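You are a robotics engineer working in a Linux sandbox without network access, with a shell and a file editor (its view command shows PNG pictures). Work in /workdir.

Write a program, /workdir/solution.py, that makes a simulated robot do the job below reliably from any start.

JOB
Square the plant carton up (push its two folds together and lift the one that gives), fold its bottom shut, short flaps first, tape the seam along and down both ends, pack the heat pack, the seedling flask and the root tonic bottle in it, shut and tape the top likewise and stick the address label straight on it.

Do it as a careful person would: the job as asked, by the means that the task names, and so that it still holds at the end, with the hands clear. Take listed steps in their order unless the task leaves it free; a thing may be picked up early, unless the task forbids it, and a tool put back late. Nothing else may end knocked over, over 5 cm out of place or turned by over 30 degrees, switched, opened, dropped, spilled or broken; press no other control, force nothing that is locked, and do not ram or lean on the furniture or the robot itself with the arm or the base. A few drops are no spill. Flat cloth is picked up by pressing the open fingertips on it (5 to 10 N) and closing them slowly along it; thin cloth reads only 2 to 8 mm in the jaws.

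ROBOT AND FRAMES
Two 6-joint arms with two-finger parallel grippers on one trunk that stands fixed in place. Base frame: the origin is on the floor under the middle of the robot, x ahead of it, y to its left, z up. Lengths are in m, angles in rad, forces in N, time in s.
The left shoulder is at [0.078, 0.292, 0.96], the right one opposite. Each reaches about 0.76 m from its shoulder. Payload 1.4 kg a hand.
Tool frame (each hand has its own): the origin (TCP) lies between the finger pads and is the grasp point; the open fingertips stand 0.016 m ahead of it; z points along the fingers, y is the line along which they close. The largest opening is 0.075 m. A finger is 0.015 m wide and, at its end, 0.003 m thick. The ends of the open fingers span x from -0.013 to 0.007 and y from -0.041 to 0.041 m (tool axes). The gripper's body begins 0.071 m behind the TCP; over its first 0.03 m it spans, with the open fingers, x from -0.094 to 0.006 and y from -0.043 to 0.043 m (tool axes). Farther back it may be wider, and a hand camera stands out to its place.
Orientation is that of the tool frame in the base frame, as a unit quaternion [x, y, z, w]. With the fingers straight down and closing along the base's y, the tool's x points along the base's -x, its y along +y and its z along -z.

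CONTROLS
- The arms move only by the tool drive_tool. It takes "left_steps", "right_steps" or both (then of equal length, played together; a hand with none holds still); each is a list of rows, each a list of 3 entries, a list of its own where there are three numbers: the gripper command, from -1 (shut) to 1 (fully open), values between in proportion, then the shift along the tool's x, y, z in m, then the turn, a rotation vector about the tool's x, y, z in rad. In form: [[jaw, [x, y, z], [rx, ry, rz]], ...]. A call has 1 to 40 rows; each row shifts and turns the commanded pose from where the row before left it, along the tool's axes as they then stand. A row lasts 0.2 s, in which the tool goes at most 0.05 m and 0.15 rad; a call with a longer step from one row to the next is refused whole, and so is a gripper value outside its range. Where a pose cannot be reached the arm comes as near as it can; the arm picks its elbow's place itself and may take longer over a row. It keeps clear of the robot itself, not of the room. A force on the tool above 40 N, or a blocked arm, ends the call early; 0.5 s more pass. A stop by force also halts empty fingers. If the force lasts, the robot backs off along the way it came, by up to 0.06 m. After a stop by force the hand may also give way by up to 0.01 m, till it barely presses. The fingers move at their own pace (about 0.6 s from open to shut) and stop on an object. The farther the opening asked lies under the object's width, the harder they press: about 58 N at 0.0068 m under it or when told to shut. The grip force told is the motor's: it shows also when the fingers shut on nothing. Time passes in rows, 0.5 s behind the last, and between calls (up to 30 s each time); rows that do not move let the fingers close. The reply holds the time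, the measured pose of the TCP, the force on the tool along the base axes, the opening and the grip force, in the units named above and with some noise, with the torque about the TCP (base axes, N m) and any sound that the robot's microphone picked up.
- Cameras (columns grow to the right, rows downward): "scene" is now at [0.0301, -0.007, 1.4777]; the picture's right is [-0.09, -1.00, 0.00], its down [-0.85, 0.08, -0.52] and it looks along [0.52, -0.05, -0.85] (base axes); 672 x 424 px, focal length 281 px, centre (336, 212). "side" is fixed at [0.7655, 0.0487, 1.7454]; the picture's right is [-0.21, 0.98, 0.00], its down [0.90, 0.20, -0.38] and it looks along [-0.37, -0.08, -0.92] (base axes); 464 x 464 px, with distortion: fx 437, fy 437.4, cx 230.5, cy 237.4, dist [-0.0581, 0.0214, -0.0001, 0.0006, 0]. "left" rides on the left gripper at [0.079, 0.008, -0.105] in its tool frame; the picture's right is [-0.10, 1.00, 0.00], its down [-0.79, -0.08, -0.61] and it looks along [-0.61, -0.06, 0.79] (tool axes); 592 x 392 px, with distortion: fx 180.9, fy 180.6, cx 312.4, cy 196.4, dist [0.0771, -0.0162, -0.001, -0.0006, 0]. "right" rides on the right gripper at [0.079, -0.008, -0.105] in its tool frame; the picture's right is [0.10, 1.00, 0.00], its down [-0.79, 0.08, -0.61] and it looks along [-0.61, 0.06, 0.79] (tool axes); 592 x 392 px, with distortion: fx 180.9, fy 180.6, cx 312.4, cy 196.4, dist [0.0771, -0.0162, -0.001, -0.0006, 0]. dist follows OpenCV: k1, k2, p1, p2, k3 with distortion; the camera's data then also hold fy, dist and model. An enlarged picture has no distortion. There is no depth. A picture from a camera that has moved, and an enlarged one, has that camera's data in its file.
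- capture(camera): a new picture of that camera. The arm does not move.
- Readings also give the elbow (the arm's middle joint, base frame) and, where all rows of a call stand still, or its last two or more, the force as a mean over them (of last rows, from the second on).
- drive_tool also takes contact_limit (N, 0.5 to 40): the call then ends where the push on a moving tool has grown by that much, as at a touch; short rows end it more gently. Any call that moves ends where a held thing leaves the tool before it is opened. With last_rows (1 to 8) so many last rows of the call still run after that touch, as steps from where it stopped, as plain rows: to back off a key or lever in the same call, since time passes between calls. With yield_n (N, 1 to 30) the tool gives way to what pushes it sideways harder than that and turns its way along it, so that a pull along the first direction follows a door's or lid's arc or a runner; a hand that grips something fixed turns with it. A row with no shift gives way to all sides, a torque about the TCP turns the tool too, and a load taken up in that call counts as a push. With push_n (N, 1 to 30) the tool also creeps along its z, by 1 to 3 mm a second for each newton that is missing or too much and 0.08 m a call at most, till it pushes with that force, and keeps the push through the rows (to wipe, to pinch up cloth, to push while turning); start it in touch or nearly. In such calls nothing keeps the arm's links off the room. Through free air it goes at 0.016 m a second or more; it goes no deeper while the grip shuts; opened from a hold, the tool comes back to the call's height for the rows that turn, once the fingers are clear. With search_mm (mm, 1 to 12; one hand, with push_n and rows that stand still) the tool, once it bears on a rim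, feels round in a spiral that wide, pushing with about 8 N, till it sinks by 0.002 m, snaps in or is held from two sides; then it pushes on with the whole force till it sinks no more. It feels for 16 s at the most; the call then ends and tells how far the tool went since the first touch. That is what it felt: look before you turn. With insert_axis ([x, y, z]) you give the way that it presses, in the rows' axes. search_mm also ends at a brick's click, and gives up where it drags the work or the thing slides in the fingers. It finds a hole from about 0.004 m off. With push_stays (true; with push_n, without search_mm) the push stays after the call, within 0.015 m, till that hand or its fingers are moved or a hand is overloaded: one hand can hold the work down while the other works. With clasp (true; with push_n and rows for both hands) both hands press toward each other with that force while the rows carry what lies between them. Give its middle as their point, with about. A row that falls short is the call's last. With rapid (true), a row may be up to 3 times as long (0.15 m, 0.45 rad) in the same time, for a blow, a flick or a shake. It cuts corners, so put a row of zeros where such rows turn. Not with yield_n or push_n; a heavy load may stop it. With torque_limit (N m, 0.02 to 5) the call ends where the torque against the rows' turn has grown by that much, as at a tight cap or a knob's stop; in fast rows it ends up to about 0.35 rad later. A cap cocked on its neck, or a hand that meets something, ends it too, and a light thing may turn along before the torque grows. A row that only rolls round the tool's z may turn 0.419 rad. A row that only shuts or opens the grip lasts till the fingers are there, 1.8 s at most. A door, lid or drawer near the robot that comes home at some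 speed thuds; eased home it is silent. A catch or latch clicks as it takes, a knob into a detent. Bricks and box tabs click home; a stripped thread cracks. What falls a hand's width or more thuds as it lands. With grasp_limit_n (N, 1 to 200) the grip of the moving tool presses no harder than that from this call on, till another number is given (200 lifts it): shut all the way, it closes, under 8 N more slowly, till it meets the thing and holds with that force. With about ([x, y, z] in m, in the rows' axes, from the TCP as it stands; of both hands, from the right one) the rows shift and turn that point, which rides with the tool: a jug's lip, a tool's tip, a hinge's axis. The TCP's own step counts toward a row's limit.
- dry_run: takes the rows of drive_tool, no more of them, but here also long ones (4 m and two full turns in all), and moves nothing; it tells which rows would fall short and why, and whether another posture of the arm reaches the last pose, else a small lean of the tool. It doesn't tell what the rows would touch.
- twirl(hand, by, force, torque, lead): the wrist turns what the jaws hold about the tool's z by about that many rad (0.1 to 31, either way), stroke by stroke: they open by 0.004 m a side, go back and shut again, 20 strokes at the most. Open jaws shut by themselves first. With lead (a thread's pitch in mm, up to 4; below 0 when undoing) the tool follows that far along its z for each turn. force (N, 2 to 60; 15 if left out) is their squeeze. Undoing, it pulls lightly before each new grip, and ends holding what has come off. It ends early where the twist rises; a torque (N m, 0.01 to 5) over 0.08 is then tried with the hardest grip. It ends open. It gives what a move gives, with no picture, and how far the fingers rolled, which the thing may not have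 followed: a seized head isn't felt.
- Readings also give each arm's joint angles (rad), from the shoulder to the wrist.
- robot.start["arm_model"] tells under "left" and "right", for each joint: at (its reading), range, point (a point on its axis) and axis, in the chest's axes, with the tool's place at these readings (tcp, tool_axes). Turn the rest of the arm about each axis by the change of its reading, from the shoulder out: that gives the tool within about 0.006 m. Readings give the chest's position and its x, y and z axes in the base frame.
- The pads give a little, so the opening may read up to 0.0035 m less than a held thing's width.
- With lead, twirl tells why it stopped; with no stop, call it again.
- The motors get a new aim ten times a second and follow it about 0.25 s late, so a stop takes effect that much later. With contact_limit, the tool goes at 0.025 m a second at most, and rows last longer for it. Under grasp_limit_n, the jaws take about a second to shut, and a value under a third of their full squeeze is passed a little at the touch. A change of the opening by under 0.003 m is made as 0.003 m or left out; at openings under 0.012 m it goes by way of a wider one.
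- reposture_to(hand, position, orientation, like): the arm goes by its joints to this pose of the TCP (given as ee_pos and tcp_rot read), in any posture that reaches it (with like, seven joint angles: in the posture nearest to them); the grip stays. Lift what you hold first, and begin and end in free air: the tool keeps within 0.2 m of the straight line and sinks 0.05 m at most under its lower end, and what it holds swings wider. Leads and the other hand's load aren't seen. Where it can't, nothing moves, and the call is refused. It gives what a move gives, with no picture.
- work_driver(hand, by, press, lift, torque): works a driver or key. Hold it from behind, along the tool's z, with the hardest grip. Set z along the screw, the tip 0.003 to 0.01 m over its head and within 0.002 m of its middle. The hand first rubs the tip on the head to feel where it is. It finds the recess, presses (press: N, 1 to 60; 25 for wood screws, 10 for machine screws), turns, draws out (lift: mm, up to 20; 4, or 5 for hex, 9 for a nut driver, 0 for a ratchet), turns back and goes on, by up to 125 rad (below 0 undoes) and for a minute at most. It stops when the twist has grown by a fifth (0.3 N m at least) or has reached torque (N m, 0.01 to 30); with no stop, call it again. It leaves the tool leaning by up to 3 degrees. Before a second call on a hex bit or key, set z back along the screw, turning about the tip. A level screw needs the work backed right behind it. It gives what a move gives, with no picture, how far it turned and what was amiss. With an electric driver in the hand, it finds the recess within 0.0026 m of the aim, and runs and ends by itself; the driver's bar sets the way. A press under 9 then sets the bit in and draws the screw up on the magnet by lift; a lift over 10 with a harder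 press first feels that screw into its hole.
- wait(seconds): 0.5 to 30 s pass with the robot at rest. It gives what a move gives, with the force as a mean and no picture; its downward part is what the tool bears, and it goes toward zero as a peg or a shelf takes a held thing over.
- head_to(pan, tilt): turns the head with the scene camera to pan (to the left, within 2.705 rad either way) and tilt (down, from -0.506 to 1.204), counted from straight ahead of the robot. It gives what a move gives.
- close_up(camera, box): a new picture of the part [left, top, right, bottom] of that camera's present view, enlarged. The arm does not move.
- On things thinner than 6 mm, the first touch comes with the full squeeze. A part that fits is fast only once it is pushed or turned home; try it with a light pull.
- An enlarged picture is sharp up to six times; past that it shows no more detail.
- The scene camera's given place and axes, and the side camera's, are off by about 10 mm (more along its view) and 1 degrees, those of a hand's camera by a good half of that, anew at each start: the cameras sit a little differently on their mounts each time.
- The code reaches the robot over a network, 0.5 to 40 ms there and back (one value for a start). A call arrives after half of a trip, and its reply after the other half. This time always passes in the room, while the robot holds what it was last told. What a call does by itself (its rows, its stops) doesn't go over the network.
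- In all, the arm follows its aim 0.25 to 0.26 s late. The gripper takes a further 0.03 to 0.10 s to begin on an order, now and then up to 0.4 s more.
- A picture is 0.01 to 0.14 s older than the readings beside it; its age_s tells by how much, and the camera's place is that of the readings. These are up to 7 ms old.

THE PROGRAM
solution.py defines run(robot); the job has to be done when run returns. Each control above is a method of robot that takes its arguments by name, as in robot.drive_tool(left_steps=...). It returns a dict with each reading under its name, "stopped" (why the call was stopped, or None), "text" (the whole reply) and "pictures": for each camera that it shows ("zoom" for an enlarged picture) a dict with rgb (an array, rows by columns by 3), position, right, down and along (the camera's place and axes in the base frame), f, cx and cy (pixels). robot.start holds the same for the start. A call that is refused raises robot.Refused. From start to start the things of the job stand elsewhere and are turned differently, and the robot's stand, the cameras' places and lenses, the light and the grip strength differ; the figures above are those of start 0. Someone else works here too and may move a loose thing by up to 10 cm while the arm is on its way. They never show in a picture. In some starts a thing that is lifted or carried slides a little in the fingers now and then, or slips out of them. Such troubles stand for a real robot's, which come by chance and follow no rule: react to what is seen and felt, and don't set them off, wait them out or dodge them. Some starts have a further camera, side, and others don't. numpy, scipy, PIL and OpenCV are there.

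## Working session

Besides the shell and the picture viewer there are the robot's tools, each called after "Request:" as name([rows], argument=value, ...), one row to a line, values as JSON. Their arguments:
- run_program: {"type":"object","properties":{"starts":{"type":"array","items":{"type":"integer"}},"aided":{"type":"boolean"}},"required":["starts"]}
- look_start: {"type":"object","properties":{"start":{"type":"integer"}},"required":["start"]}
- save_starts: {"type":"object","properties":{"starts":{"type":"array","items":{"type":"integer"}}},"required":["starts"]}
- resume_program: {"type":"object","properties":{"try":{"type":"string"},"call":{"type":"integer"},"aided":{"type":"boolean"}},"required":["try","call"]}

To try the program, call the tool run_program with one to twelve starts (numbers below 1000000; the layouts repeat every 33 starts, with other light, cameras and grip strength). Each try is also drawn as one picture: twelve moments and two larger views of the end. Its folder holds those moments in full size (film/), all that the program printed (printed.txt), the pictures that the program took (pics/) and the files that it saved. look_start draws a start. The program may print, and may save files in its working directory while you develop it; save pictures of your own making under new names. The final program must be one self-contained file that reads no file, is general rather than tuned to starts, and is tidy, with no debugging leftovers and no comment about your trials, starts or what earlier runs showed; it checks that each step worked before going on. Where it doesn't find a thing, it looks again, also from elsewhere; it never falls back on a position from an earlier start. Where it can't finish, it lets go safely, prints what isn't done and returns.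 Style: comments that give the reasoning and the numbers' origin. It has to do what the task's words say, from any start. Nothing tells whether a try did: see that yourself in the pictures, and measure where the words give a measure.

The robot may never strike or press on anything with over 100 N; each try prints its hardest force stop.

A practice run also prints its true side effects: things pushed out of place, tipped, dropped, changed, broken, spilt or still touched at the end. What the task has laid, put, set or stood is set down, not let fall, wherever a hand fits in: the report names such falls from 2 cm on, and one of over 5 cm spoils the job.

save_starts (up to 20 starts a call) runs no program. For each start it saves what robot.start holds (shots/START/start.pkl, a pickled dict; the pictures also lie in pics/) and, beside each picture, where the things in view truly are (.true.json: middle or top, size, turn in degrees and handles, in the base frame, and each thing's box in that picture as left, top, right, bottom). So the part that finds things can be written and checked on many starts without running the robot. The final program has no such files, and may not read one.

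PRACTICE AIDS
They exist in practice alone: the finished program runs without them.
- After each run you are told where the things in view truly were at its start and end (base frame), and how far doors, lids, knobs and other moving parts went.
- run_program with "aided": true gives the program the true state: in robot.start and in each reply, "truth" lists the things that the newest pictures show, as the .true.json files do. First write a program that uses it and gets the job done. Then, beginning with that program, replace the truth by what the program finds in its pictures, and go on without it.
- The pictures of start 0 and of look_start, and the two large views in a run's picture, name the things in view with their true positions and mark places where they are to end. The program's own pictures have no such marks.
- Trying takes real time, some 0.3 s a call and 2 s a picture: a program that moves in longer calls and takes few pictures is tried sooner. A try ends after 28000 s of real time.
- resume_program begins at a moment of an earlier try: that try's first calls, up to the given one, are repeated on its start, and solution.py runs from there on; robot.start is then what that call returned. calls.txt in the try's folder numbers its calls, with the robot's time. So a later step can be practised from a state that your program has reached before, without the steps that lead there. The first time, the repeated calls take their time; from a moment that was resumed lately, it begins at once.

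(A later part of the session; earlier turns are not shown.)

```bash
cd /workdir; cat src/d_room.py src/f_carton.py src/g_job.py src/i_turn.py
```

```text
# ----------------------------------------------------------------- clearance
# The gripper's outline was measured in enlarged pictures. Each finger is a wedge, straight along the
# tool's +x side, where the camera stands out on its stalk.

FINGER = ((0.016, -0.003, 0.008, 0.003), (0.005, -0.014, 0.009, 0.004), (-0.006, -0.025, 0.010, 0.006),
          (-0.023, -0.043, 0.010, 0.015), (-0.040, -0.062, 0.010, 0.025), (-0.052, -0.090, 0.010, 0.028),
          (-0.066, -0.090, 0.010, 0.030))  # z, from x, to x, thickness


def hand_balls(opening):
    """Balls (x, y, z, radius) in the tool frame that stand for the gripper."""
    balls = [(x, s * (opening / 2 + y), z, 0.0) for z, x0, x1, thick in FINGER for s in (-1, 1) for y in (0, thick)
             for x in np.linspace(x0, x1, 2 + int((x1 - x0) / 0.03))]
    balls += [(x, y, -0.077, 0.010) for x in (-0.085, -0.057, -0.028, 0.0) for y in (-0.035, -0.012, 0.012, 0.035)]
    balls += [(-0.044, 0, z, 0.031) for z in (-0.10, -0.125)] + [(-0.08, 0, -0.098, 0.014)]
    balls += [(x, 0, -0.122, 0.008) for x in (-0.005, 0.012, 0.029, 0.046, 0.063)] + [(0.087, 0, -0.117, 0.021)]
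    return np.array(balls)


FINGER_BALLS = np.count_nonzero(hand_balls(0)[:, 3] == 0)       # these come first


def arm_balls(hand, q):
    """Balls that stand for the wrist's motors and the two links."""
    _, (_, shoulder, elbow, pitch, wrist, _), axes = chain(hand, q)
    balls = [(*wrist, 0.042), (*pitch, 0.045)] + [(*(wrist + 0.04 * axes[4]), 0.04)]
    balls += [(*(pitch + (elbow - pitch) * s), 0.045) for s in np.arange(1, 6) / 5]
    return np.array(balls + [(*(elbow + (shoulder - elbow) * s), 0.05) for s in (0.25, 0.5, 0.75)])


def placed_balls(T, balls):
    return np.column_stack([apply(T, balls[:, :3]), balls[:, 3]])


def body_balls(hand, T, opening):
    return np.vstack([placed_balls(T, hand_balls(opening)), arm_balls(hand, ik(hand, T)[0])])


def balls_gap(a, b):
    return (np.linalg.norm(a[:, None, :3] - b[:, :3], axis=2) - a[:, 3:] - b[:, 3]).min()


class Thing:
    """A box, or an upright cylinder, about the pose T."""

    def __init__(self, T, half, is_round=False):
        self.T, self.half, self.is_round = T, np.asarray(half, float), is_round

    def gap(self, balls):
        p = np.abs((balls[:, :3] - self.T[:3, 3]) @ self.T[:3, :3])
        if self.is_round:
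            p = np.column_stack([np.hypot(p[:, 0], p[:, 1]) - self.half[0], p[:, 2] - self.half[2]])
        else:
            p = p - self.half
        return (np.linalg.norm(np.maximum(p, 0), axis=1) + np.minimum(p.max(1), 0) - balls[:, 3]).min()

    def rim(self):
        """Points round its upper edge."""
        if self.is_round:
            return placed_balls(self.T, np.array([(math.cos(a), math.sin(a), 1, 0) for a in np.arange(16) * math.pi / 8]) * (*self.half, 0))
        return self.footprint() + vec(0, 0, self.half[2], 0)

    def footprint(self):
        """Balls along its outline, at half its height."""
        if self.is_round:
            return np.array([[*self.T[:3, 3], self.half[0]]])
        s = np.linspace(-1, 1, 9)
        return placed_balls(self.T, np.array([(a, b, 0, 0) for a in s for b in s if 1 in (abs(a), abs(b))]) * (*self.half, 0))


# The robot's own platform, head pole and arm columns, fitted to what dry_run refuses.
OWN_BODY = [Thing(pose((0.0, 0.0, 0.75)), (0.16, 0.48, 0.10)), Thing(pose((0.0, 0.0, 1.1)), (0.045, 0.045, 0.5), True)]
OWN_COLUMNS = [Thing(pose((BASE_X, s * BASE_Y, 0.9)), (0.045, 0.045, 0.13), True) for s in (1, -1)]


def own_gap(balls):
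    return min(clearance(balls, OWN_BODY), clearance(balls[:-4], OWN_COLUMNS))      # the last balls are the upper arm


def clearance(balls, things):
    return min((t.gap(balls) for t in things), default=1.0)


def tip_pose(point, R, at=(0.002, 0.0, TIP)):
    """The tool pose with axes R whose point at (the shut fingertips, unless given) lies at point."""
    return pose(point - R @ np.asarray(at, float), R)



# ---------------------------------------------------------------- the carton

END, SIDE_WALL, RIM = LENGTH / 2 + BOARD, WIDTH / 2 + BOARD, HEIGHT / 2 + BOARD / 2     # outer half sizes when shut
TOP, BOTTOM = 1, -1
FRONT, RIGHT, BACK, LEFT = range(4)
LYING = np.column_stack([EY, UP, EX])       # the carton's axes as it lies at first, its bottom toward the robot


class Carton:
    """Four walls hinged into a loop, with a flap at each end of each.

    T is its middle: x along the long walls, y from the front wall to the back wall, z toward the top flaps.
    angle is 0 when flat and a right angle when square; flaps[end] holds how far each flap is folded in.
    """

    def __init__(self, R, xy, angle=math.pi / 2, flaps=None):
        self.angle = angle
        self.flaps = {TOP: np.zeros(4), BOTTOM: np.zeros(4)} if flaps is None else {e: f.copy() for e, f in flaps.items()}
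        self.T = pose((*xy[:2], 0.0), R)
        self.T[2, 3] = TABLE - self.plates()[..., 2].min()

    def hinges(self):
        """The four creases between the walls, from the left fold round by the front wall."""
        rise = WIDTH / 2 * vec(-math.cos(self.angle), math.sin(self.angle), 0)
        return np.array([s * LENGTH / 2 * EX + r * rise for s, r in ((1, -1), (-1, -1), (-1, 1), (1, 1))])

    def plates(self):
        """The eight corners of each wall and flap."""
        hinges, out = self.hinges(), []
        for i in range(4):
            a, b = hinges[i], hinges[(i + 1) % 4]
            along = unit(b - a)
            normal = vec(-along[1], along[0], 0)
            short = BOARD * (i % 2)                     # the short flaps hinge one board lower, and are longer
            ends = np.array([a, b]) + BOARD / 2 * normal
            out.append((ends, -(HEIGHT / 2 - short) * UP, (HEIGHT - 2 * short) * UP, normal))
            for end in (TOP, BOTTOM):
                c, s = math.cos(self.flaps[end][i]), math.sin(self.flaps[end][i])
                out.append((ends + 0.003 * np.array([along, -along]), end * (HEIGHT / 2 - short) * UP,
                            (FLAP + short) * (end * c * UP - s * normal), c * normal + end * s * UP))
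        ends, start, reach, normal = (np.array(a) for a in zip(*out))
        corner = (ends[:, :, None, None] + start[:, None, None, None] + vec(0, 1)[:, None, None] * reach[:, None, None, None]
                  + vec(-1, 1)[:, None] * BOARD / 2 * normal[:, None, None, None])
        return apply(self.T, corner.reshape(12, 8, 3))

    def gaps(self, balls, but=None):
        """Each ball's distance from the nearest wall or flap, leaving out the upper flap but."""
        plates = self.plates()
        if but is not None:
            plates = np.delete(plates, 3 * but + (1 if self.upper_end() == TOP else 2), 0)
        axes = np.stack([plates[:, i] - plates[:, 0] for i in (4, 2, 1)], 1)
        size = np.linalg.norm(axes, axis=2)
        p = np.einsum("pij,pbj->pbi", axes / size[..., None], balls[:, :3] - plates.mean(1)[:, None])
        return np.linalg.norm(np.maximum(np.abs(p) - size[:, None] / 2, 0), axis=2).min(0) - balls[:, 3]

    def upper_end(self):
        return TOP if self.T[2, 2] > 0 else BOTTOM

    def moved(self, T):
        """The same carton with its middle at T, on the table or not."""
        other = copy.copy(self)
        other.T = T
        return other

    def changed(self, shift=(0, 0), turn=0.0, angle=0.0):
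        return Carton(rot(UP, turn) @ self.T[:3, :3], self.T[:2, 3] + shift, self.angle + angle, self.flaps)

    def hull(self):
        p = apply(inv(self.T), self.plates().reshape(-1, 3))
        return Thing(self.T @ pose((p.max(0) + p.min(0)) / 2), (p.max(0) - p.min(0)) / 2)

    def as_flat(self):
        """While it lies on its front wall: the frame that it would have if it fell flat."""
        R = self.T[:3, :3] @ LYING.T
        p = apply(self.T, self.hinges()[0]) - FLAT_HALF[1] * R[:, 1]
        return pose((*p[:2], TABLE), R)


def lying(C, angle):
    """The carton opened by angle from its flat place C."""
    return Carton(C[:3, :3] @ LYING, apply(C, (0, WIDTH / 2 * (1 - math.cos(angle)), 0)), angle)


def covered(view, balls, margin):
    """The pixels that these balls may hide."""
    mask = np.zeros(view.rgb.shape[:2], np.uint8)
    depth = apply(inv(view.T), balls[:, :3])[:, 2]
    for uv, d, r in zip(view.project(balls[:, :3]), depth, balls[:, 3]):
        if d > 0.02 and np.abs(uv).max() < 5000:
            cv2.circle(mask, (int(uv[0]), int(uv[1])), int(view.f[0] * (r + margin) / d), 1, -1)
    return mask > 0


def card_evidence(view, arms):
    """1 where the picture shows card, lit or shaded, -1 where not, and 0 where an arm may hide it."""
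    h, s, v = hsv_of(view.rgb)
    card = np.clip((s - 0.33) / 0.1, -1, 1)
    card = np.minimum(card, np.clip((16 - np.abs(h - 31)) / 4, -1, 1))
    card = np.minimum(card, np.clip((v - 0.05) / 0.03, -1, 1))
    card[(s > 0.76) & (v > 0.4)] = -1       # the heat pack's orange
    card[covered(view, arms, 0.03) & (card < 0)] = 0
    return card


def outline(view, plates, shrink=1):
    mask = np.zeros((int(view.size[1]) // shrink, int(view.size[0]) // shrink), np.uint8)
    for uv in view.project(plates):
        points = np.round(((uv + 0.5) / shrink - 0.5) * 16).astype(np.int32)
        cv2.fillConvexPoly(mask, cv2.convexHull(points), 1, cv2.LINE_8, 4)
    return mask


def climb(score, x, steps, rounds):
    """Pattern search: try each step both ways, then halve the steps."""
    x, steps = np.array(x, float), np.array(steps, float)
    best = score(x)
    for _ in range(rounds):
        for _ in range(12):
            before = best
            for step in steps:
                for sign in (1, -1):
                    value = score(x + sign * step)
                    if value > best:
                        x, best = x + sign * step, value
                        break
            if best == before:
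                break
        steps = steps / 2
    return x, best


def fit_carton(view, hidden, guess, shear=False, far=False):
    """The carton whose outline covers most card, and the share of that outline that shows card."""
    evidence = card_evidence(view, hidden)

    def made(x):
        return guess.changed(x[:2], x[2], x[3])

    def scorer(shrink):
        small = cv2.resize(evidence, None, fx=1 / shrink, fy=1 / shrink, interpolation=cv2.INTER_AREA)
        return lambda x: float(small[:int(view.size[1]) // shrink, :int(view.size[0]) // shrink]
                               [outline(view, made(x).plates(), shrink) > 0].sum())

    along = guess.T[:2, 0]
    steps = [(0.01, 0, 0, 0), (0, 0.01, 0, 0), (0, 0, 0.08, 0)]
    if shear:       # either long wall may be the one that is best seen
        steps += [(0, 0, 0, 0.1), (*(0.0075 * along), 0, 0.1), (*(-0.0075 * along), 0, 0.1)]
    starts = [np.zeros(4)]
    if far:
        starts += [vec(a, b, 0, 0) for a in (-0.07, 0, 0.07) for b in (-0.07, 0, 0.07) if a or b]
    coarse = scorer(1 if far else 2)
    x = max((climb(coarse, x, steps, 2) for x in starts), key=lambda r: r[1])[0]
    carton = made(climb(scorer(1), x, np.array(steps) / 4, 3)[0])
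    seen = evidence[(outline(view, carton.plates()) > 0) & (evidence != 0)]
    return carton, (np.mean(seen > 0) if len(seen) > 300 else 0.0)


# ---------------------------------------------------------- moving about safely

class Room:
    """What stands where, and ways for the arms that keep off it."""

    def __init__(self, rig):
        self.rig = rig
        self.things = {}
        self.held = {hand: np.zeros((0, 4)) for hand in HANDS}      # balls in the tool frame for what a hand carries

    def other(self, arm):
        return self.rig.right if arm is self.rig.left else self.rig.left

    def balls(self, arm, T=None, opening=None):
        T = arm.aim if T is None else T
        opening = max(arm.opening(), (arm.jaw + 1) / 2 * MAX_OPENING) if opening is None else opening
        return np.vstack([placed_balls(T, self.held[arm.hand]), body_balls(arm.hand, T, opening)])

    def hiding(self):
        return np.vstack([self.balls(arm, arm.read()) for arm in self.rig.arms])

    def gaps(self, arm, T, skip=(), opening=None, beside=None):
        """The room (m) that the arm has at T: to its joints' ends, the robot's body, the other arm and each thing."""
        balls = self.balls(arm, T, opening)
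        gaps = [arm.margin(T) / 8, own_gap(balls) - 0.015]
        if "arm" not in skip:
            gaps.append(balls_gap(balls, self.balls(self.other(arm)) if beside is None else beside))
        if "table" not in skip:
            gaps.append((balls[:, 2] - balls[:, 3]).min() - TABLE)
        return vec(*gaps, *(t.gap(balls) for name, t in self.things.items() if name not in skip))

    def gap(self, *args):
        return self.gaps(*args).min()

    def travel(self, arm, T, skip=()):
        """Swing to T, by way of other poses if the direct way comes nearer to anything than its two ends do."""
        if arm.margin(T) < -0.02:
            raise Failed("the %s arm cannot reach where it has to go" % arm.hand)
        start, beside, rng = arm.aim, self.balls(self.other(arm)), np.random.default_rng(0)
        ends = np.minimum(self.gaps(arm, start, skip), self.gaps(arm, T, skip))
        need = np.minimum(ends - 0.003, np.r_[0.01, 0.015, 0.045, [0.03] * (len(ends) - 3)])
        lifts = [vec(*d) for d in ((0, 0, 0.06), (0, 0, 0.12), (-0.04, 0, 0.2), (-0.04, 0.08 * SIDE[arm.hand], 0.06))]
        routes = [[]] + [[shifted(P, d)] for d in lifts for P in (T, start)]
        routes += [[shifted(start, a), shifted(T, b)] for a in lifts for b in lifts]
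        routes += [[shifted(start, d), PARK[arm.hand], shifted(T, d)] for d in lifts]
        a, b = arm.solve(start)[0], arm.solve(T)[0]
        routes += [[arm.tool_at(q + rng.normal(0, 0.35, 6) - vec(0, 0.2, 0, 0, 0, 0)) for q in middles]
                   for middles in [[(a + b) / 2]] * 40 + [[a, b]] * 80]
        best, way = -1.0, None
        for ways in routes:
            if any(arm.margin(P) < 0.05 for P in ways):
                continue
            path, spare = sum((arm.arc(B, A) for A, B in zip([start] + ways, ways + [T])), []), 0.0
            for P in path:
                spare = min(spare, (self.gaps(arm, P, skip, None, beside) - need).min())
                if spare <= best:
                    break
            if spare > best:
                best, way = spare, path
            if best == 0:
                break
        if best < -0.015:
            raise Failed("the %s arm finds no free way" % arm.hand)
        why = self.rig.play({arm: way})
        if why:
            raise Failed("the %s arm was stopped on its way: %s" % (arm.hand, why))

    def park(self, *arms):
        for arm in arms or self.rig.arms:
            if apart(arm.aim, PARK[arm.hand])[0] > 0.02:
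                self.travel(arm, PARK[arm.hand])

    def room_on(self, arm, way, cartons, opening, floor, pinched=None):
        """The least room along a way on which the fingertips, and nothing else, touch the carton.

        Near the tips the room is counted in proportion, as an angle. Gives up once it is under floor.
        """
        room = min(arm.margin(T) for T in way) / 8
        depth = (TIP - hand_balls(opening)[:, 2]) / 0.07
        for T, carton in zip(way, cartons):
            if room < floor:
                break
            balls = self.balls(arm, T, opening)[len(self.held[arm.hand]):]
            gaps = carton.gaps(balls)
            if pinched is not None:
                gaps[:FINGER_BALLS] = carton.gaps(balls[:FINGER_BALLS], pinched)
            gaps[:len(depth)] = np.where(depth > 0.2, gaps[:len(depth)] / np.clip(depth, 0.2, 1), 1)
            room = min(room, gaps.min(), self.gap(arm, T, ("arm", "carton"), opening))
        return room

    def best_ways(self, options, cartons, openings, enough=0.02, pinched=None):
        """Of each arm's ways (a pose for each of these states of the carton) the one, or the pair, with most room.

        The options come in the order of preference. Returns the index for each arm, and the room.
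        """
        ranked = []
        for arm, ways in options.items():
            rooms, opening = [], openings[arm]
            for way in ways:
                rooms.append(min(enough, self.room_on(arm, way, cartons, opening, max(rooms, default=-1) - 0.012, pinched)))
                if rooms.count(enough) == 12:
                    break
            ranked.append([(i, rooms[i], [self.balls(arm, T, opening) for T in ways[i]])
                           for i in sorted(range(len(rooms)), key=lambda i: -rooms[i])[:12]])
        if len(ranked) == 1:
            return ranked[0][0][:2]
        best = (None, None, -1.0)
        for i, room_i, balls_i in ranked[0]:
            for k, room_k, balls_k in ranked[1]:
                if min(room_i, room_k) > best[2]:
                    room = min(room_i, room_k, min(map(balls_gap, balls_i, balls_k)) - 0.015)
                    best = max(best, (i, k, room), key=lambda b: b[2])
        return best


# ------------------------------------------------------- turning the carton over

CLASP = 7               # N from each side: ten times what the carton's weight needs
CLASP_OPENING = 0.05
LEVEL = 0.19            # sine of the fingers' slope: steeper than 15 degrees, their tips slide on an upright wall
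TIP_CORNER = {1: vec(0.007, 0, TIP), -1: vec(-0.0065, 0, TIP)}       # on the camera's side and on the other; the pads grip there


def level_frame(carton, axis=0):
    """At the carton's middle: y along this one of its axes, to the robot's left; z up."""
    u = unit(carton.T[:3, axis] * (1, 1, 0))
    u *= np.sign(u[1])
    return pose(carton.T[:3, 3], np.column_stack([np.cross(u, UP), u, UP]))


def heading_of(carton, axis=0):
    return math.atan2(*level_frame(carton, axis)[1::-1, 1])


def carton_way(carton, axis, xy, count):
    """The carton on its way up, a quarter turn over about this axis, and down at its new place with the axis along y."""
    F, lift, way = level_frame(carton, axis), 0.02, []
    for s in np.linspace(0, 1, count):
        R = rot(UP, min(1, 2 * s) * (math.pi / 2 - heading_of(carton, axis))) @ rot(F[:3, 1], s ** 1.5 * math.pi / 2)
        way.append(Carton(R @ carton.T[:3, :3], F[:2, 3] + s * (np.asarray(xy) - F[:2, 3]), carton.angle, carton.flaps))
    top = max(c.T[2, 3] for c in way) + lift
    heights = np.interp(np.linspace(0, 1, count), (0, 0.4, 0.75, 1), (way[0].T[2, 3] + lift, top, top, way[-1].T[2, 3] + lift))
    return [carton] + [c.moved(shifted(c.T, max(z - c.T[2, 3], lift) * UP)) for c, z in zip(way, heights)] + [way[-1]]


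def clasp_way(hand, cartons, axis, pitch, x, z, inward, camera_in):
    """The hand's poses with both fingertips on the wall that faces along the axis, for each of these cartons.

    The hand swivels about the line between its fingertips, to point at least that far inward and to stay near level.
    """
    s, first, way = SIDE[hand], inv(cartons[0].T) @ level_frame(cartons[0], axis), []
    for c in cartons:
        T = c.T @ first
        slope = abs((T[:3, :3] @ rot(EY, pitch))[2, 0])
        a = max(inward, math.acos(LEVEL / max(slope, LEVEL)))
        way.append(T @ tip_pose(vec(x, s * (END, SIDE_WALL)[axis], z),
                                rot(EY, pitch) @ rot(UP, -s * a) @ frame(EX, -s * camera_in * UP), TIP_CORNER[camera_in]))
    return way


def clasp_holds(carton, axis):
    """For each spot on the two walls, the holds there. Both hands must press at the same spot, or the carton spins.

    The two fingertips stand along the wall's length where they can: that keeps the soft tube from shearing.
    """
    if abs(carton.T[2, 2]) > 0.7:
        spots = ((0.0, 0.0), (0.0, 0.015), (-0.03, 0.0), (0.03, 0.0))
    elif axis == 1:
        spots = ((-0.03, 0.0), (-0.04, 0.0), (-0.02, 0.0), (-0.03, 0.03), (-0.03, -0.02))
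    else:
        spots = ((-0.02, 0.025), (-0.03, 0.04), (0.0, 0.04))
    return [[(rad(pitch), x, z, rad(inward), camera_in) for camera_in in (-1, 1) for inward in (60, 70, 80, 50)
             for pitch in (0, 15, -15, -30, -45) if abs(x) + 0.026 * math.sin(rad(abs(pitch))) < 0.048] for x, z in spots]


class Turning(Squaring):
    """The carton is carried and turned between both hands, as it is too wide for one and too light to grip hard."""

    def plan_turn(self, axis, xy):
        states, best = carton_way(self.carton, axis, xy, 5), (-1.0, None)
        for holds in clasp_holds(self.carton, axis):
            i, k, room = self.best_ways({arm: [clasp_way(arm.hand, states, axis, *hold) for hold in holds] for arm in self.rig.arms},
                                        states, dict.fromkeys(self.rig.arms, CLASP_OPENING), 0.015)
            note("carry", i, k, room)
            if room > best[0]:
                best = (room, (holds[i], holds[k]))
            if room > 0.012:
                break
        return best

    def turn_carton(self, axis, xy, holds):
        arms, way = self.rig.arms, carton_way(self.carton, axis, xy, 25)
        paths = {arm: clasp_way(arm.hand, way, axis, *hold) for arm, hold in zip(arms, holds)}
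        outward = {arm: [SIDE[arm.hand] * level_frame(c, axis)[:3, 1] for c in way] for arm in arms}

        def go(steps, force, away=0.0):
            return self.rig.play({arm: [shifted(paths[arm][i], away * outward[arm][i]) for i in steps] for arm in arms},
                                 {arm: [-force * outward[arm][i] for i in steps] for arm in arms})

        for arm, hold in zip(arms, holds):
            arm.jaw, arm.push_at = jaw_for(CLASP_OPENING), TIP_CORNER[hold[-1]]
            self.travel(arm, shifted(paths[arm][0], 0.015 * outward[arm][0] + 0.02 * UP))
        go([0, 0], 0, 0.008)
        for arm in arms:
            arm.settle(0.002)
        go([0, 0], 0)
        go([0, 0], CLASP)
        if DEBUG: DEBUG("clasped")
        go(range(14), CLASP)
        if DEBUG: DEBUG("mid")
        go(range(14, len(way) - 1), CLASP)
        if DEBUG: DEBUG("turned")
        self.rig.move_both(*(shifted(paths[arm][-1], -0.002 * UP) for arm in arms), step=0.005, pushes=[arm.push for arm in arms])
        go([-1, -1], 0)
        go([-1, -1], 0, 0.02)
        self.set_carton(way[-1])
```

```bash
cd /workdir; cat src/j_fold.py src/k_tape.py src/dev.py; cat exp/e43.py exp/k8.py; cat mk mockrun
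```

```text
# ---------------------------------------------------------- folding the flaps

SHORT_FLAPS, LONG_FLAPS = (RIGHT, LEFT), (FRONT, BACK)


def with_flaps(carton, flaps, angle):
    """The carton with these of its upper flaps folded in by angle."""
    other = copy.copy(carton)
    other.flaps = {end: f.copy() for end, f in carton.flaps.items()}
    other.flaps[carton.upper_end()][list(flaps)] = angle
    return other


def flap_frame(carton, flap):
    """At the middle of an upper flap's crease: x toward the middle of the carton, z up."""
    hinges = apply(carton.T, carton.hinges())
    a, b = hinges[flap], hinges[(flap + 1) % 4]
    inward = unit(np.cross(b - a, UP))
    inward *= np.sign(inward @ (carton.T[:3, 3] - a))
    return pose((a + b) / 2 - BOARD / 2 * inward + (HEIGHT / 2 - BOARD * (flap % 2)) * UP,
                np.column_stack([inward, np.cross(UP, inward), UP]))


def pointing(heading, slope, roll):
    """Tool axes with the fingers toward heading and down by slope; at roll 0 the camera is on top."""
    return rot(UP, heading) @ rot(EY, slope) @ frame(EX, -EY) @ rot(UP, roll)


def flap_grips(depth):
    """Tool poses in a flap's frame that pinch it this far under its edge, the fingers coming from above or from one end."""
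    return [pose((0, -side * along, FLAP - depth), pointing(side * math.pi / 2, rad(slope), roll))
            for along, slopes in ((0, (60, 45, 80)), (0.05, (60, 45, 80, 30)), (0.095, (45, 30, 22, 15)))
            for slope in slopes for side in (-1, 1) for roll in (math.pi, 0)]


def creasing_pose(hand, carton, lean, inward, up):
    """Fingers down astride a short wall, their middle this far inward and up from its rim; the hand leans back by lean."""
    s = SIDE[hand]
    return level_frame(carton) @ tip_pose(vec(-0.015, s * (END - BOARD / 2 - inward), HEIGHT / 2 - BOARD + up),
                                          rot(EY, -lean) @ rot(EX, -s * rad(8)) @ frame(-UP, EY))


class Folding(Turning):
    """The flaps are worked so that the forces cancel, for the light carton slides or tips under a newton."""

    def plan_pinch(self, flap, states, depth):
        """The room, the arm and its poses for holding this flap through these states of the carton."""
        frames = [flap_frame(c, flap) @ pose(R=rot(EY, c.flaps[c.upper_end()][flap])) for c in states]
        ways, best = [[F @ grip for F in frames] for grip in flap_grips(depth)], (-1.0,)
        for arm in self.rig.arms:
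            i, room = self.best_ways({arm: [[shifted(way[0], 0.03 * UP)] + way[::4] for way in ways]},
                                     states[:1] + states[::4], {arm: BOARD}, pinched=flap)
            note("pinch", flap, arm.hand, i, room)
            best = max(best, (room, arm, ways[i]), key=lambda b: b[0])
        return best

    def pinch_flap(self, arm, T):
        arm.jaw, arm.push_at = jaw_for(0.04), np.zeros(3)
        self.park(self.other(arm))
        self.travel(arm, shifted(T, 0.04 * UP))
        arm.move(T)
        arm.settle(0.002)
        note("pinch", arm.grip(jaw_for(0.0015), 10), self.rig.reply[arm.hand + "_gripper_force"])

    def slide_carton(self, xy, heading):
        """Slide and turn the standing carton by one of its upright flaps."""
        carton = self.carton
        shift, turn = np.asarray(xy) - carton.T[:2, 3], wrap(2 * (heading - heading_of(carton))) / 2
        states = [carton.changed(s * shift, s * turn) for s in np.linspace(0, 1, 13)]
        room, arm, way = max((self.plan_pinch(flap, states, 0.012) for flap in LONG_FLAPS), key=lambda b: b[0])
        self.pinch_flap(arm, way[0])
        self.rig.play({arm: through(arm.aim, way[1:], 0.012, 0.06)})
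        arm.settle(0.002)
        arm.grip(jaw_for(0.04))
        arm.move_by(0.04 * UP)
        self.set_carton(states[-1])

    def crease_long_flap(self, flap):
        """Pinch the flap and roll it about its crease, pressing down so that the carton does not roll along."""
        states = [with_flaps(self.carton, [flap], a) for a in np.linspace(0, rad(73), 13)]
        room, arm, way = self.plan_pinch(flap, states, 0.015)
        self.pinch_flap(arm, way[0])
        arm.move(way[0], push=-3 * UP)
        self.rig.play({arm: way[1:]}, {arm: arm.push})
        self.rig.call("wait", seconds=SET_TIME)
        if DEBUG: DEBUG("bent")
        self.rig.play({arm: way[:6:-1]})
        if DEBUG: DEBUG("back")
        arm.grip(jaw_for(0.02))
        arm.move(arm.aim @ pose((0, 0, -0.045)))
        self.set_carton(states[7])

    def fold_short_flaps(self):
        """Fold both short flaps in, and pinch each against its wall so that it stays down."""
        arms, wide, narrow = self.rig.arms, 0.05, 0.018
        way = ((-0.045, 0.04), (wide / 2 - 0.006, 0.04), (wide / 2 - 0.006, -0.035), (narrow / 2 - 0.006, -0.035))
        leans = {arm: next((lean for lean in np.radians((17, 22, 27)) if
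                            min(arm.margin(creasing_pose(arm.hand, self.carton, lean, *p)) for p in way) > 0.08), rad(32)) for arm in arms}

        def go(step, gap, force=0.0, pace=0.01):
            for arm in arms:
                arm.jaw = jaw_for(gap)
            self.rig.move_both(*(creasing_pose(arm.hand, self.carton, leans[arm], *way[step]) for arm in arms), step=pace,
                               pushes=[-force * UP] * 2)

        for arm in arms:
            arm.jaw, arm.push_at = jaw_for(wide), TIP_MIDDLE
            self.travel(arm, creasing_pose(arm.hand, self.carton, leans[arm], *way[0]))
            arm.settle(0.002)
        go(1, wide)
        go(2, wide, 2)
        go(3, narrow, 1, 0.006)
        self.rig.call("wait", seconds=SET_TIME)
        if DEBUG: DEBUG("pinched")
        go(2, wide)
        go(1, wide, pace=0.02)
        self.set_carton(with_flaps(self.carton, SHORT_FLAPS, math.pi / 2))


# --------------------------------------------------------------------- taping
# The gun's frame lies in its handle: x toward the roller, y toward the side of the roll, z along the roll's axis.
# It lays tape toward its -y, and the blade behind the roller bites when the handle is leant far back.

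ROLLER, ROLLER_RADIUS = vec(0.236, -0.033, 0), 0.012
ROLL = vec(0.130, 0.027, 0)
GUN_Z = TABLE + 0.029                   # of its frame, as it lies on its side
GUN_WEIGHT, GUN_MIDDLE = 4.0, vec(0.115, 0.015, 0)
HANDLE_WIDTH = 0.022
FINGER_EDGE = vec(0.005, 0, TIP)        # where sloping fingers touch a level face
# The tape takes from about 4.5 N on and drags with 1 N. Card slides at a quarter of its load, between hand and
# top alike, so the hand that holds the carton presses with as much as it can without counting as blocked.
WALL_PUSH, TOP_PUSH, DRAG, HOLD_PUSH = 5.7, 8.0, 1.1, 15.0
TAB = 0.066                             # how far the roller goes down each end
FIRST_LEAN, LAST_LEAN = rad(8), rad(-52)
# The wrist cannot roll far enough to hold the gun upright in the grip in which it can take it from its place,
# so the gun is laid down crosswise and taken again with the hand turned round.
FIRST_GRIP, WORK_GRIP = pose((0.04, 0, -0.004), frame(-UP, EY)), pose((0.04, 0, -0.004), frame(-UP, -EY))
GUN_BALLS = np.array([(x, 0, 0, 0.017) for x in np.linspace(-0.045, 0.075, 6)] + [(*ROLL, 0.03)]
                     + [(*(ROLL + vec(0.044 * math.cos(a), 0.044 * math.sin(a), z)), 0.011)
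                        for a in np.arange(14) * math.pi / 7 for z in (-0.018, 0.018)]
                     + [(x, y, z, 0.012) for x, y in (ROLLER[:2], (0.215, -0.018), (0.19, -0.02), (0.195, 0.005)) for z in (-0.016, 0.016)])


def gun_thing(G):
    return Thing(G @ pose((0.0945, 0.018, 0)), (0.154, 0.063, 0.029))


def seam_frame(carton):
    """At the middle of the shut upper face: x along the seam, away from the robot, z up."""
    s = unit(carton.T[:3, 0] * (1, 1, 0))
    s *= np.sign(s[0] + s[1])
    return pose(carton.T[:3, 3] + RIM * UP, np.column_stack([s, np.cross(UP, s), UP]))


def gun_pose(x, z, lean, y=0.0):
    """In the seam's frame: the tool that has the roller's middle at (x, y, z) and the handle leant back by lean."""
    R = rot(EY, -lean) @ np.column_stack([-UP, -EX, EY])
    return pose(vec(x, y, z) - R @ ROLLER, R) @ WORK_GRIP


def hold_pose(x, heading, slope, z=0.0):
    """In the seam's frame: the open right hand with a fingertip on each long flap."""
    return tip_pose(vec(x, 0, z), pointing(rad(heading), rad(slope), math.pi), FINGER_EDGE)


class Taping(Folding):
    """The left hand works the gun while the right hand holds the flaps down."""

    def take_gun(self, G, grip):
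        arm = self.rig.left
        arm.jaw = OPEN
        self.travel(arm, shifted(G @ grip, 0.08 * UP))
        arm.move(shifted(G @ grip, 0.035 * UP))
        arm.settle()
        arm.move(G @ grip, step=0.012)
        arm.settle()
        note("gun", arm.grip(SHUT, 200))
        del self.things["gun"]
        self.held["left"] = placed_balls(inv(grip), GUN_BALLS)
        arm.weight, arm.weight_at, arm.push_at = GUN_WEIGHT, apply(inv(grip), GUN_MIDDLE), apply(inv(grip), ROLLER)
        arm.move_by(0.12 * UP)

    def lay_gun(self, G, grip):
        arm = self.rig.left
        self.travel(arm, shifted(G @ grip, 0.12 * UP))
        arm.move(shifted(G @ grip, 0.02 * UP))
        arm.settle(0.002)
        arm.move(G @ grip, step=0.005)
        arm.weight = 0.0
        arm.move(arm.aim)
        arm.grip(OPEN)
        self.held["left"] = np.zeros((0, 4))
        self.things["gun"] = gun_thing(G)
        arm.move_by(0.08 * UP)

    def crosswise(self):
        """A place for the gun on the bench beside its own, square to the arm."""
        roll = self.gun_home[:3, 3] + vec(-0.11, 0.16, 0)
        roll[1] = max(roll[1], 0.54)
        R = rot(UP, math.atan2(roll[1] + 0.09 - BASE_Y, roll[0] - 0.09 - BASE_X) - rad(95))
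        return pose(roll - R @ ROLL, R)

    def roller(self):
        """Where the roller's middle is in the seam's frame."""
        arm = self.rig.left
        return apply(inv(self.seam) @ arm.read(), arm.push_at)

    def steer(self, x, z, lean, along, up, step=0.005):
        """Take the roller to (x, z) with this push, and keep it over the seam. Returns where it got to."""
        self.rig.left.move(self.seam @ gun_pose(x, z, lean, self.across), step=step, turn=0.07,
                           push=self.seam[:3, :3] @ vec(along, 0, up))
        self.sounds += self.rig.reply.get("heard") or ""
        at = self.roller()
        self.across = np.clip(self.across - 0.6 * at[1], -0.015, 0.015)
        note("steer", vec(x, z, lean, along, up), at, self.rig.reply.get("heard"))
        return at

    def shut_long_flaps(self):
        """Catch both sprung flaps from above, then swing the arm aside to make room for the gun."""
        arm, S = self.rig.right, self.seam
        arm.jaw, arm.push_at = OPEN, FINGER_EDGE
        self.travel(arm, S @ hold_pose(0.04, 10, 45, 0.09))
        arm.move(S @ hold_pose(0.04, 10, 45, 0.06))
        arm.settle()
        arm.move(S @ hold_pose(0.04, 10, 45, 0.042), step=0.006)
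        for z, force in ((0.03, 7), (0.015, 11), (0.0, 14)):
            arm.move(S @ hold_pose(0.04, 10, 45, z), step=0.005, push=-force * UP)
        self.rig.call("wait", seconds=SET_TIME)
        self.set_carton(with_flaps(self.carton, LONG_FLAPS, math.pi / 2))
        arm.move(S @ hold_pose(0.04, 60, 28), turn=0.06, push=-11 * UP)
        arm.move(arm.aim, push=-HOLD_PUSH * UP)

    def lift_hold(self):
        arm = self.rig.right
        arm.move(arm.aim, push=-4 * UP)
        arm.move_by(0.05 * UP, step=0.01)

    def tape_first_end(self):
        """Up the near wall and round its edge. The soft arm would spring past the edge, so the push is eased there."""
        r, lean = ROLLER_RADIUS, FIRST_LEAN
        self.across, self.sounds = 0.0, ""
        self.travel(self.rig.left, self.seam @ gun_pose(-END - r - 0.025, -TAB, lean))
        self.rig.left.settle()
        self.steer(-END - r, -TAB, lean, 0, 0)
        wall = self.steer(-END - r, -TAB, lean, 2, 0)[0]
        self.steer(wall, -TAB, lean, 4, 0)
        self.steer(wall, -TAB, lean, WALL_PUSH, DRAG / 2)
        for z in (-0.045, -0.025, -0.008):
            at = self.steer(wall, z, lean, WALL_PUSH, DRAG)
        wall = self.steer(wall, z, lean, 2, DRAG)[0]
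        while self.steer(wall, z := z + 0.004, lean, 2, DRAG)[0] < wall + 0.008 and z < 0.03:
            pass
        edge = wall + r - 0.007        # the grip gives
        for force in (1, 4, TOP_PUSH):
            self.steer(edge + 0.004, r, lean, DRAG / 4, -force)
        self.steer(edge + 0.045, r, lean, DRAG / 2, -TOP_PUSH)
        return edge

    def tape_top(self, edge):
        r = ROLLER_RADIUS
        self.lift_hold()
        self.park(self.rig.right)
        for s in np.arange(1, 6) / 5:
            self.steer(edge + 0.04 + s * (2 * END - 0.07), r, FIRST_LEAN + s * (LAST_LEAN - FIRST_LEAN), DRAG / 2, -TOP_PUSH, 0.008)
        arm, T = self.rig.right, self.seam @ hold_pose(-0.04, 20, 45)
        self.travel(arm, shifted(T, 0.03 * UP))
        arm.settle(0.002)
        arm.move(T, step=0.008, push=-3 * UP)
        arm.move(T, push=-9 * UP)
        arm.move(T, push=-HOLD_PUSH * UP)

    def tape_last_end(self, edge):
        r, lean, x = ROLLER_RADIUS, LAST_LEAN, edge - 0.01
        self.steer(x, r, lean, DRAG / 2, -TOP_PUSH)
        top = self.steer(x, r, lean, DRAG / 2, -2.5)[2]
        while self.steer(x := x + 0.004, top, lean, DRAG / 2, -2.5)[2] > top - 0.009 and x < edge + 0.03:
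            pass
        self.steer(edge + r, -0.002, lean, -1, -DRAG / 2)
        wall = self.steer(edge + r, -0.002, lean, -3, 0)[0]
        self.steer(wall, -0.002, lean, -WALL_PUSH, 0)
        for z in (-0.025, -0.045, -TAB):
            self.steer(wall, z, lean, -WALL_PUSH, -DRAG / 2)
        self.steer(wall, -TAB, lean, 0, 0)
        self.steer(wall + 0.02, -TAB + 0.01, rad(-42), 0, 0)
        self.steer(wall + 0.025, 0.06, rad(-25), 0, 0, 0.012)

import pickle, sys, time as _time
np.set_printoptions(precision=4,suppress=True,linewidth=170)
_LOG=open('log.txt','w')
_REC=[]
_N0=0
_STATE=None
def ncall(): return _N0+len(_REC)
def log(*a):
    print(*a,file=_LOG); _LOG.flush()
_call=Rig.call
def _c(self,name,**args):
    r=_call(self,name,**args)
    _REC.append(dict(n=ncall()+1,name=name,args=args,aim={a.hand:a.aim for a in self.arms},told={a.hand:a.told for a in self.arms},r={k:v for k,v in r.items() if k!='pictures'},last={k:v for k,v in self.reply.items() if k not in('pictures','arm_model','truth','text')},
        pics={c:{a:b for a,b in p.items() if a!='rgb'} for c,p in r['pictures'].items()}))
    if r['stopped'] or 'out of reach' in r['text']:
        log('  !! call',ncall(),name,r['stopped'],[l for l in r['text'].split('\n') if 'reach' in l])
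    return r
Rig.call=_c
def st(tag,*arms,C=None,at=None):
    for a in arms or _W.rig.arms:
        M=a.read();p=apply(M,a.push_at if at is None else at)
        log('[%d]'%ncall(),tag,a.hand[0],'tip',(p if C is None else apply(inv(C),p)).round(4),'m-a',((M[:3,3]-a.aim[:3,3])*1000).round(0),'a%.1f'%math.degrees(apart(M,a.aim)[1]),'F',a.force(),'op %.4f'%a.opening())
def truth(rig,keys=None):
    for r in _REC[::-1]:
        if 'truth' in r['r']: return {t['name']:t for t in r['r']['truth']}
    return {t['name']:t for t in rig.robot.start['truth']}
def tr(rig,tag=''):
    t=truth(rig)
    c=t.get('plant carton',{})
    log('   T',tag,c.get('centre'),c.get('yaw'),c.get('tilt'),{''.join(x[0] for x in k.split()[2:]).replace('bbf','Kb').replace('btf','Kt').replace('fbf','Fb').replace('ftf','Ft').replace('lbf','Lb').replace('ltf','Lt').replace('rbf','Rb').replace('rtf','Rt'):v['now'] for k,v in sorted(t.items()) if 'now' in v and 'plant carton' in k})
def dump():
    pickle.dump(_REC,open('rec.pkl','wb'))
def zoom_at(rig,cam,p,half,name=None):
    if cam not in _W.eyes.wide: _W.eyes.wide[cam]=View(rig.picture(cam))
    v=_W.eyes.wide[cam] if cam=='side' else _W.eyes.lens(cam)
    u=v.project(np.array(p));r=v.f[0]*half/apply(inv(v.T),p)[2];rx=r*v.size[0]/v.size[1]
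    pic=rig.picture(cam,[max(0,u[0]-rx),max(0,u[1]-r),min(v.size[0],u[0]+rx),min(v.size[1],u[1]+r)])
    if name: cv2.imwrite(name+'.png',pic['rgb'][:,:,::-1])
    return pic
def snap(rig,name,p=(0.42,0.03,0.82),half=0.22,cams=('scene','side')):
    ims=[]
    for cam in cams:
        try:
            if cam in HANDS: im=rig.picture(cam)['rgb']
            else: im=zoom_at(rig,cam,p,half)['rgb']
        except Exception as e:
            log('snap',cam,e); continue
        ims.append(cv2.resize(im,(im.shape[1]*424//im.shape[0],424),interpolation=cv2.INTER_AREA))
    im=np.hstack(ims)[:,:,::-1].copy()
    cv2.putText(im,name+' [%d]'%ncall(),(5,18),0,0.6,(0,255,255),2)
    cv2.imwrite('s_%03d_%s.png'%(ncall(),name),im)
def note(*a): log('[%d]'%ncall(),*a)
class W: pass
import io
class _P(pickle.Pickler):
    def persistent_id(self,o):
        if o is _W.rig.robot: return 'robot'
        if isinstance(o,type) and globals().get(o.__name__) is o and o.__name__ in _OWN: return 'c:'+o.__name__
        if isinstance(o,np.ndarray) and o.ndim==3 and o.dtype==np.uint8: return 'img'
def _load(b,robot):
    class U(pickle.Unpickler):
        def persistent_load(self,k): return robot if k=='robot' else None if k=='img' else globals()[k[2:]]
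    return U(io.BytesIO(b)).load()
def ckpt(w,name):
    reply=w.rig.reply;w.rig.reply={k:v for k,v in reply.items() if k not in('pictures','arm_model','truth','text')}
    f=io.BytesIO();_P(f,4).dump(w.__dict__);w.rig.reply=reply
    pickle.dump((ncall(),f.getvalue()),open('ck_%s.pkl'%name,'wb'))
    log('CKPT',name,ncall())
_OWN=('Carton','Gun','Thing','Room','Rig','Arm','Eyes','View','Job')
def run(robot):
    global _N0
    w=Job.__new__(Job) if 'Job' in globals() else W()
    if _STATE:
        _N0,b=pickle.loads(_STATE);w.__dict__.update(_load(b,robot))
        if 'left_ee_pos' in robot.start: w.rig.reply=robot.start
    elif 'Job' in globals(): w.__init__(robot)
    else:
        w.rig=Rig(robot); w.eyes=Eyes(w.rig)
    global _W; _W=w
    try: main(w)
    except Exception:
        import traceback; log(traceback.format_exc()); print('EXC',traceback.format_exc()[-200:])
    finally: dump()
def true_things(rig):
    t=truth(rig);out={}
    for k in ('heat pack','seedling flask','root tonic bottle','label feeder','address label','green tape gun'):
        if k in t: out[k]=Thing(flat_pose(*t[k]['centre'][:2],rad(t[k]['yaw']),t[k]['centre'][2]),np.array(t[k]['size'])/2,k[0] in 'sr')
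    return out
def gaps(a,T,things={},op=None):
    b=body_balls(a.hand,T,a.opening() if op is None else op)
    return 'm%.2f own%.0f '%(a.margin(T),own_gap(b)*1000)+' '.join('%s %.0f'%(k.split()[-1],t.gap(b)*1000) for k,t in things.items() if t.gap(b)<0.03)+' z%.0f'%(((b[:,2]-b[:,3]).min()-TABLE)*1000)
def cheat(w,off=(0.006,0.003)):
    if not hasattr(w,'things'): Room.__init__(w,w.rig)
    w.eyes.look()
    names={'heat pack':'heat pack','seedling flask':'flask','root tonic bottle':'bottle','label feeder':'feeder','address label':'label','green tape gun':'gun'}
    for k,t in true_things(w.rig).items():
        t.T[:2,3]+=off;w.things[names[k]]=t
    if 'label' in w.things:
        l=w.things['label'];w.things['feeder']=Thing(pose(l.T[:3,3]*(1,1,0)+(0,0,0.7775),l.T[:3,:3])@pose((0,0.026,0)),(0.06,0.059,0.0375))
    log({k:t.T[:3,3].round(3).tolist() for k,t in w.things.items()})
def gun_truth(w):
    w.rig.picture('scene');g=truth(w.rig)['green tape gun'];log('   G',g['centre'],g['yaw'],g['tilt'],g.get('handles'))
    return flat_pose(*(vec(*g['handles'][0][:2])+(0.006,0.003)),rad(g['yaw']),GUN_Z)
def main(w):
    global DEBUG
    rig=w.rig;L,R=rig.arms;M='MOCK' in globals()
    S=w.seam=seam_frame(w.carton)
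    def T(tag):
        rig.picture('scene');tr(rig,tag);st(tag,R,C=S)
    def D(tag): T(tag);snap(rig,tag,p=apply(S,(0.11,0,-0.03)),half=0.12,cams=('side','right'))
    DEBUG=D
    w.shut_long_flaps();T('shut');ckpt(w,'shut')
    e=w.tape_first_end();T('first');w.edge=e
    w.tape_top(e);T('top');ckpt(w,'top')
    w.tape_last_end(e+2*END);T('last');ckpt(w,'cut')
    w.lift_hold();w.park(R);w.travel(L,shifted(L.aim,vec(-0.1,0.2,0.03)))
    rig.call('wait',seconds=5);T('end');snap(rig,'end',p=apply(S,(0,0,-0.03)),half=0.14);ckpt(w,'taped')
exec(open('tools.py').read())
w,L,R=offline(73,'taped');mock(w=w)
w.held['left']=np.zeros((0,4));L.weight=0
c0=w.carton;w.things={}
w.set_carton(c0)
states=carton_way(w.carton,1,(0.47,0),5)
for arm,hs in ((L,[(0,0,0,60,-1),(0,0,0,60,1),(15,0,0,60,-1)]),(R,[(0,0,0,50,-1),(0,0,0,50,1),(0,0,0,45,1),(15,0,0,50,1),(-15,0,0,50,1)])):
  for h in hs:
    print(arm.hand,h,why(w,arm,clasp_way(arm.hand,states,1,rad(h[0]),h[1],h[2],rad(h[3]),h[4]),states,0.05))
#!/usr/bin/env python3
# usage: mk exp/file.py [RUN ckpt]  -> dev solution.py (optionally with the state of a checkpoint)
import sys,glob,pickle,os
os.chdir('/workdir')
s=''.join(open(f).read() for f in sorted(glob.glob('src/[a-y]_*.py')))+open('src/dev.py').read()
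if len(sys.argv)>2:
    d=glob.glob('runs/%03d_*'%int(sys.argv[2]))[0];b=open(d+'/ck_%s.pkl'%sys.argv[3],'rb').read()
    s+='_STATE=%r\n'%b; print('resume try',d,'call',pickle.loads(b)[0])
s+=open(sys.argv[1]).read()
compile(s,'solution.py','exec');open('solution.py','w').write(s)
#!/usr/bin/env python3
"""./mockrun exp/X.py RUN ckpt : run an experiment on the mock"""
import sys
exec(open('/workdir/tools.py').read())
w=loadck(int(sys.argv[2]),sys.argv[3]);mock(w=w)
def _no(*a,**k): pass
snap=tr=st=ckpt=cheat=_no;log=print
Rig.picture=_no
Eyes.look=_no
MOCK=True
exec(open(sys.argv[1]).read())
try: main(w)
finally: print('\n'.join(NOTES));print('WARN',warns(),'rows',w.rig.rows)
```

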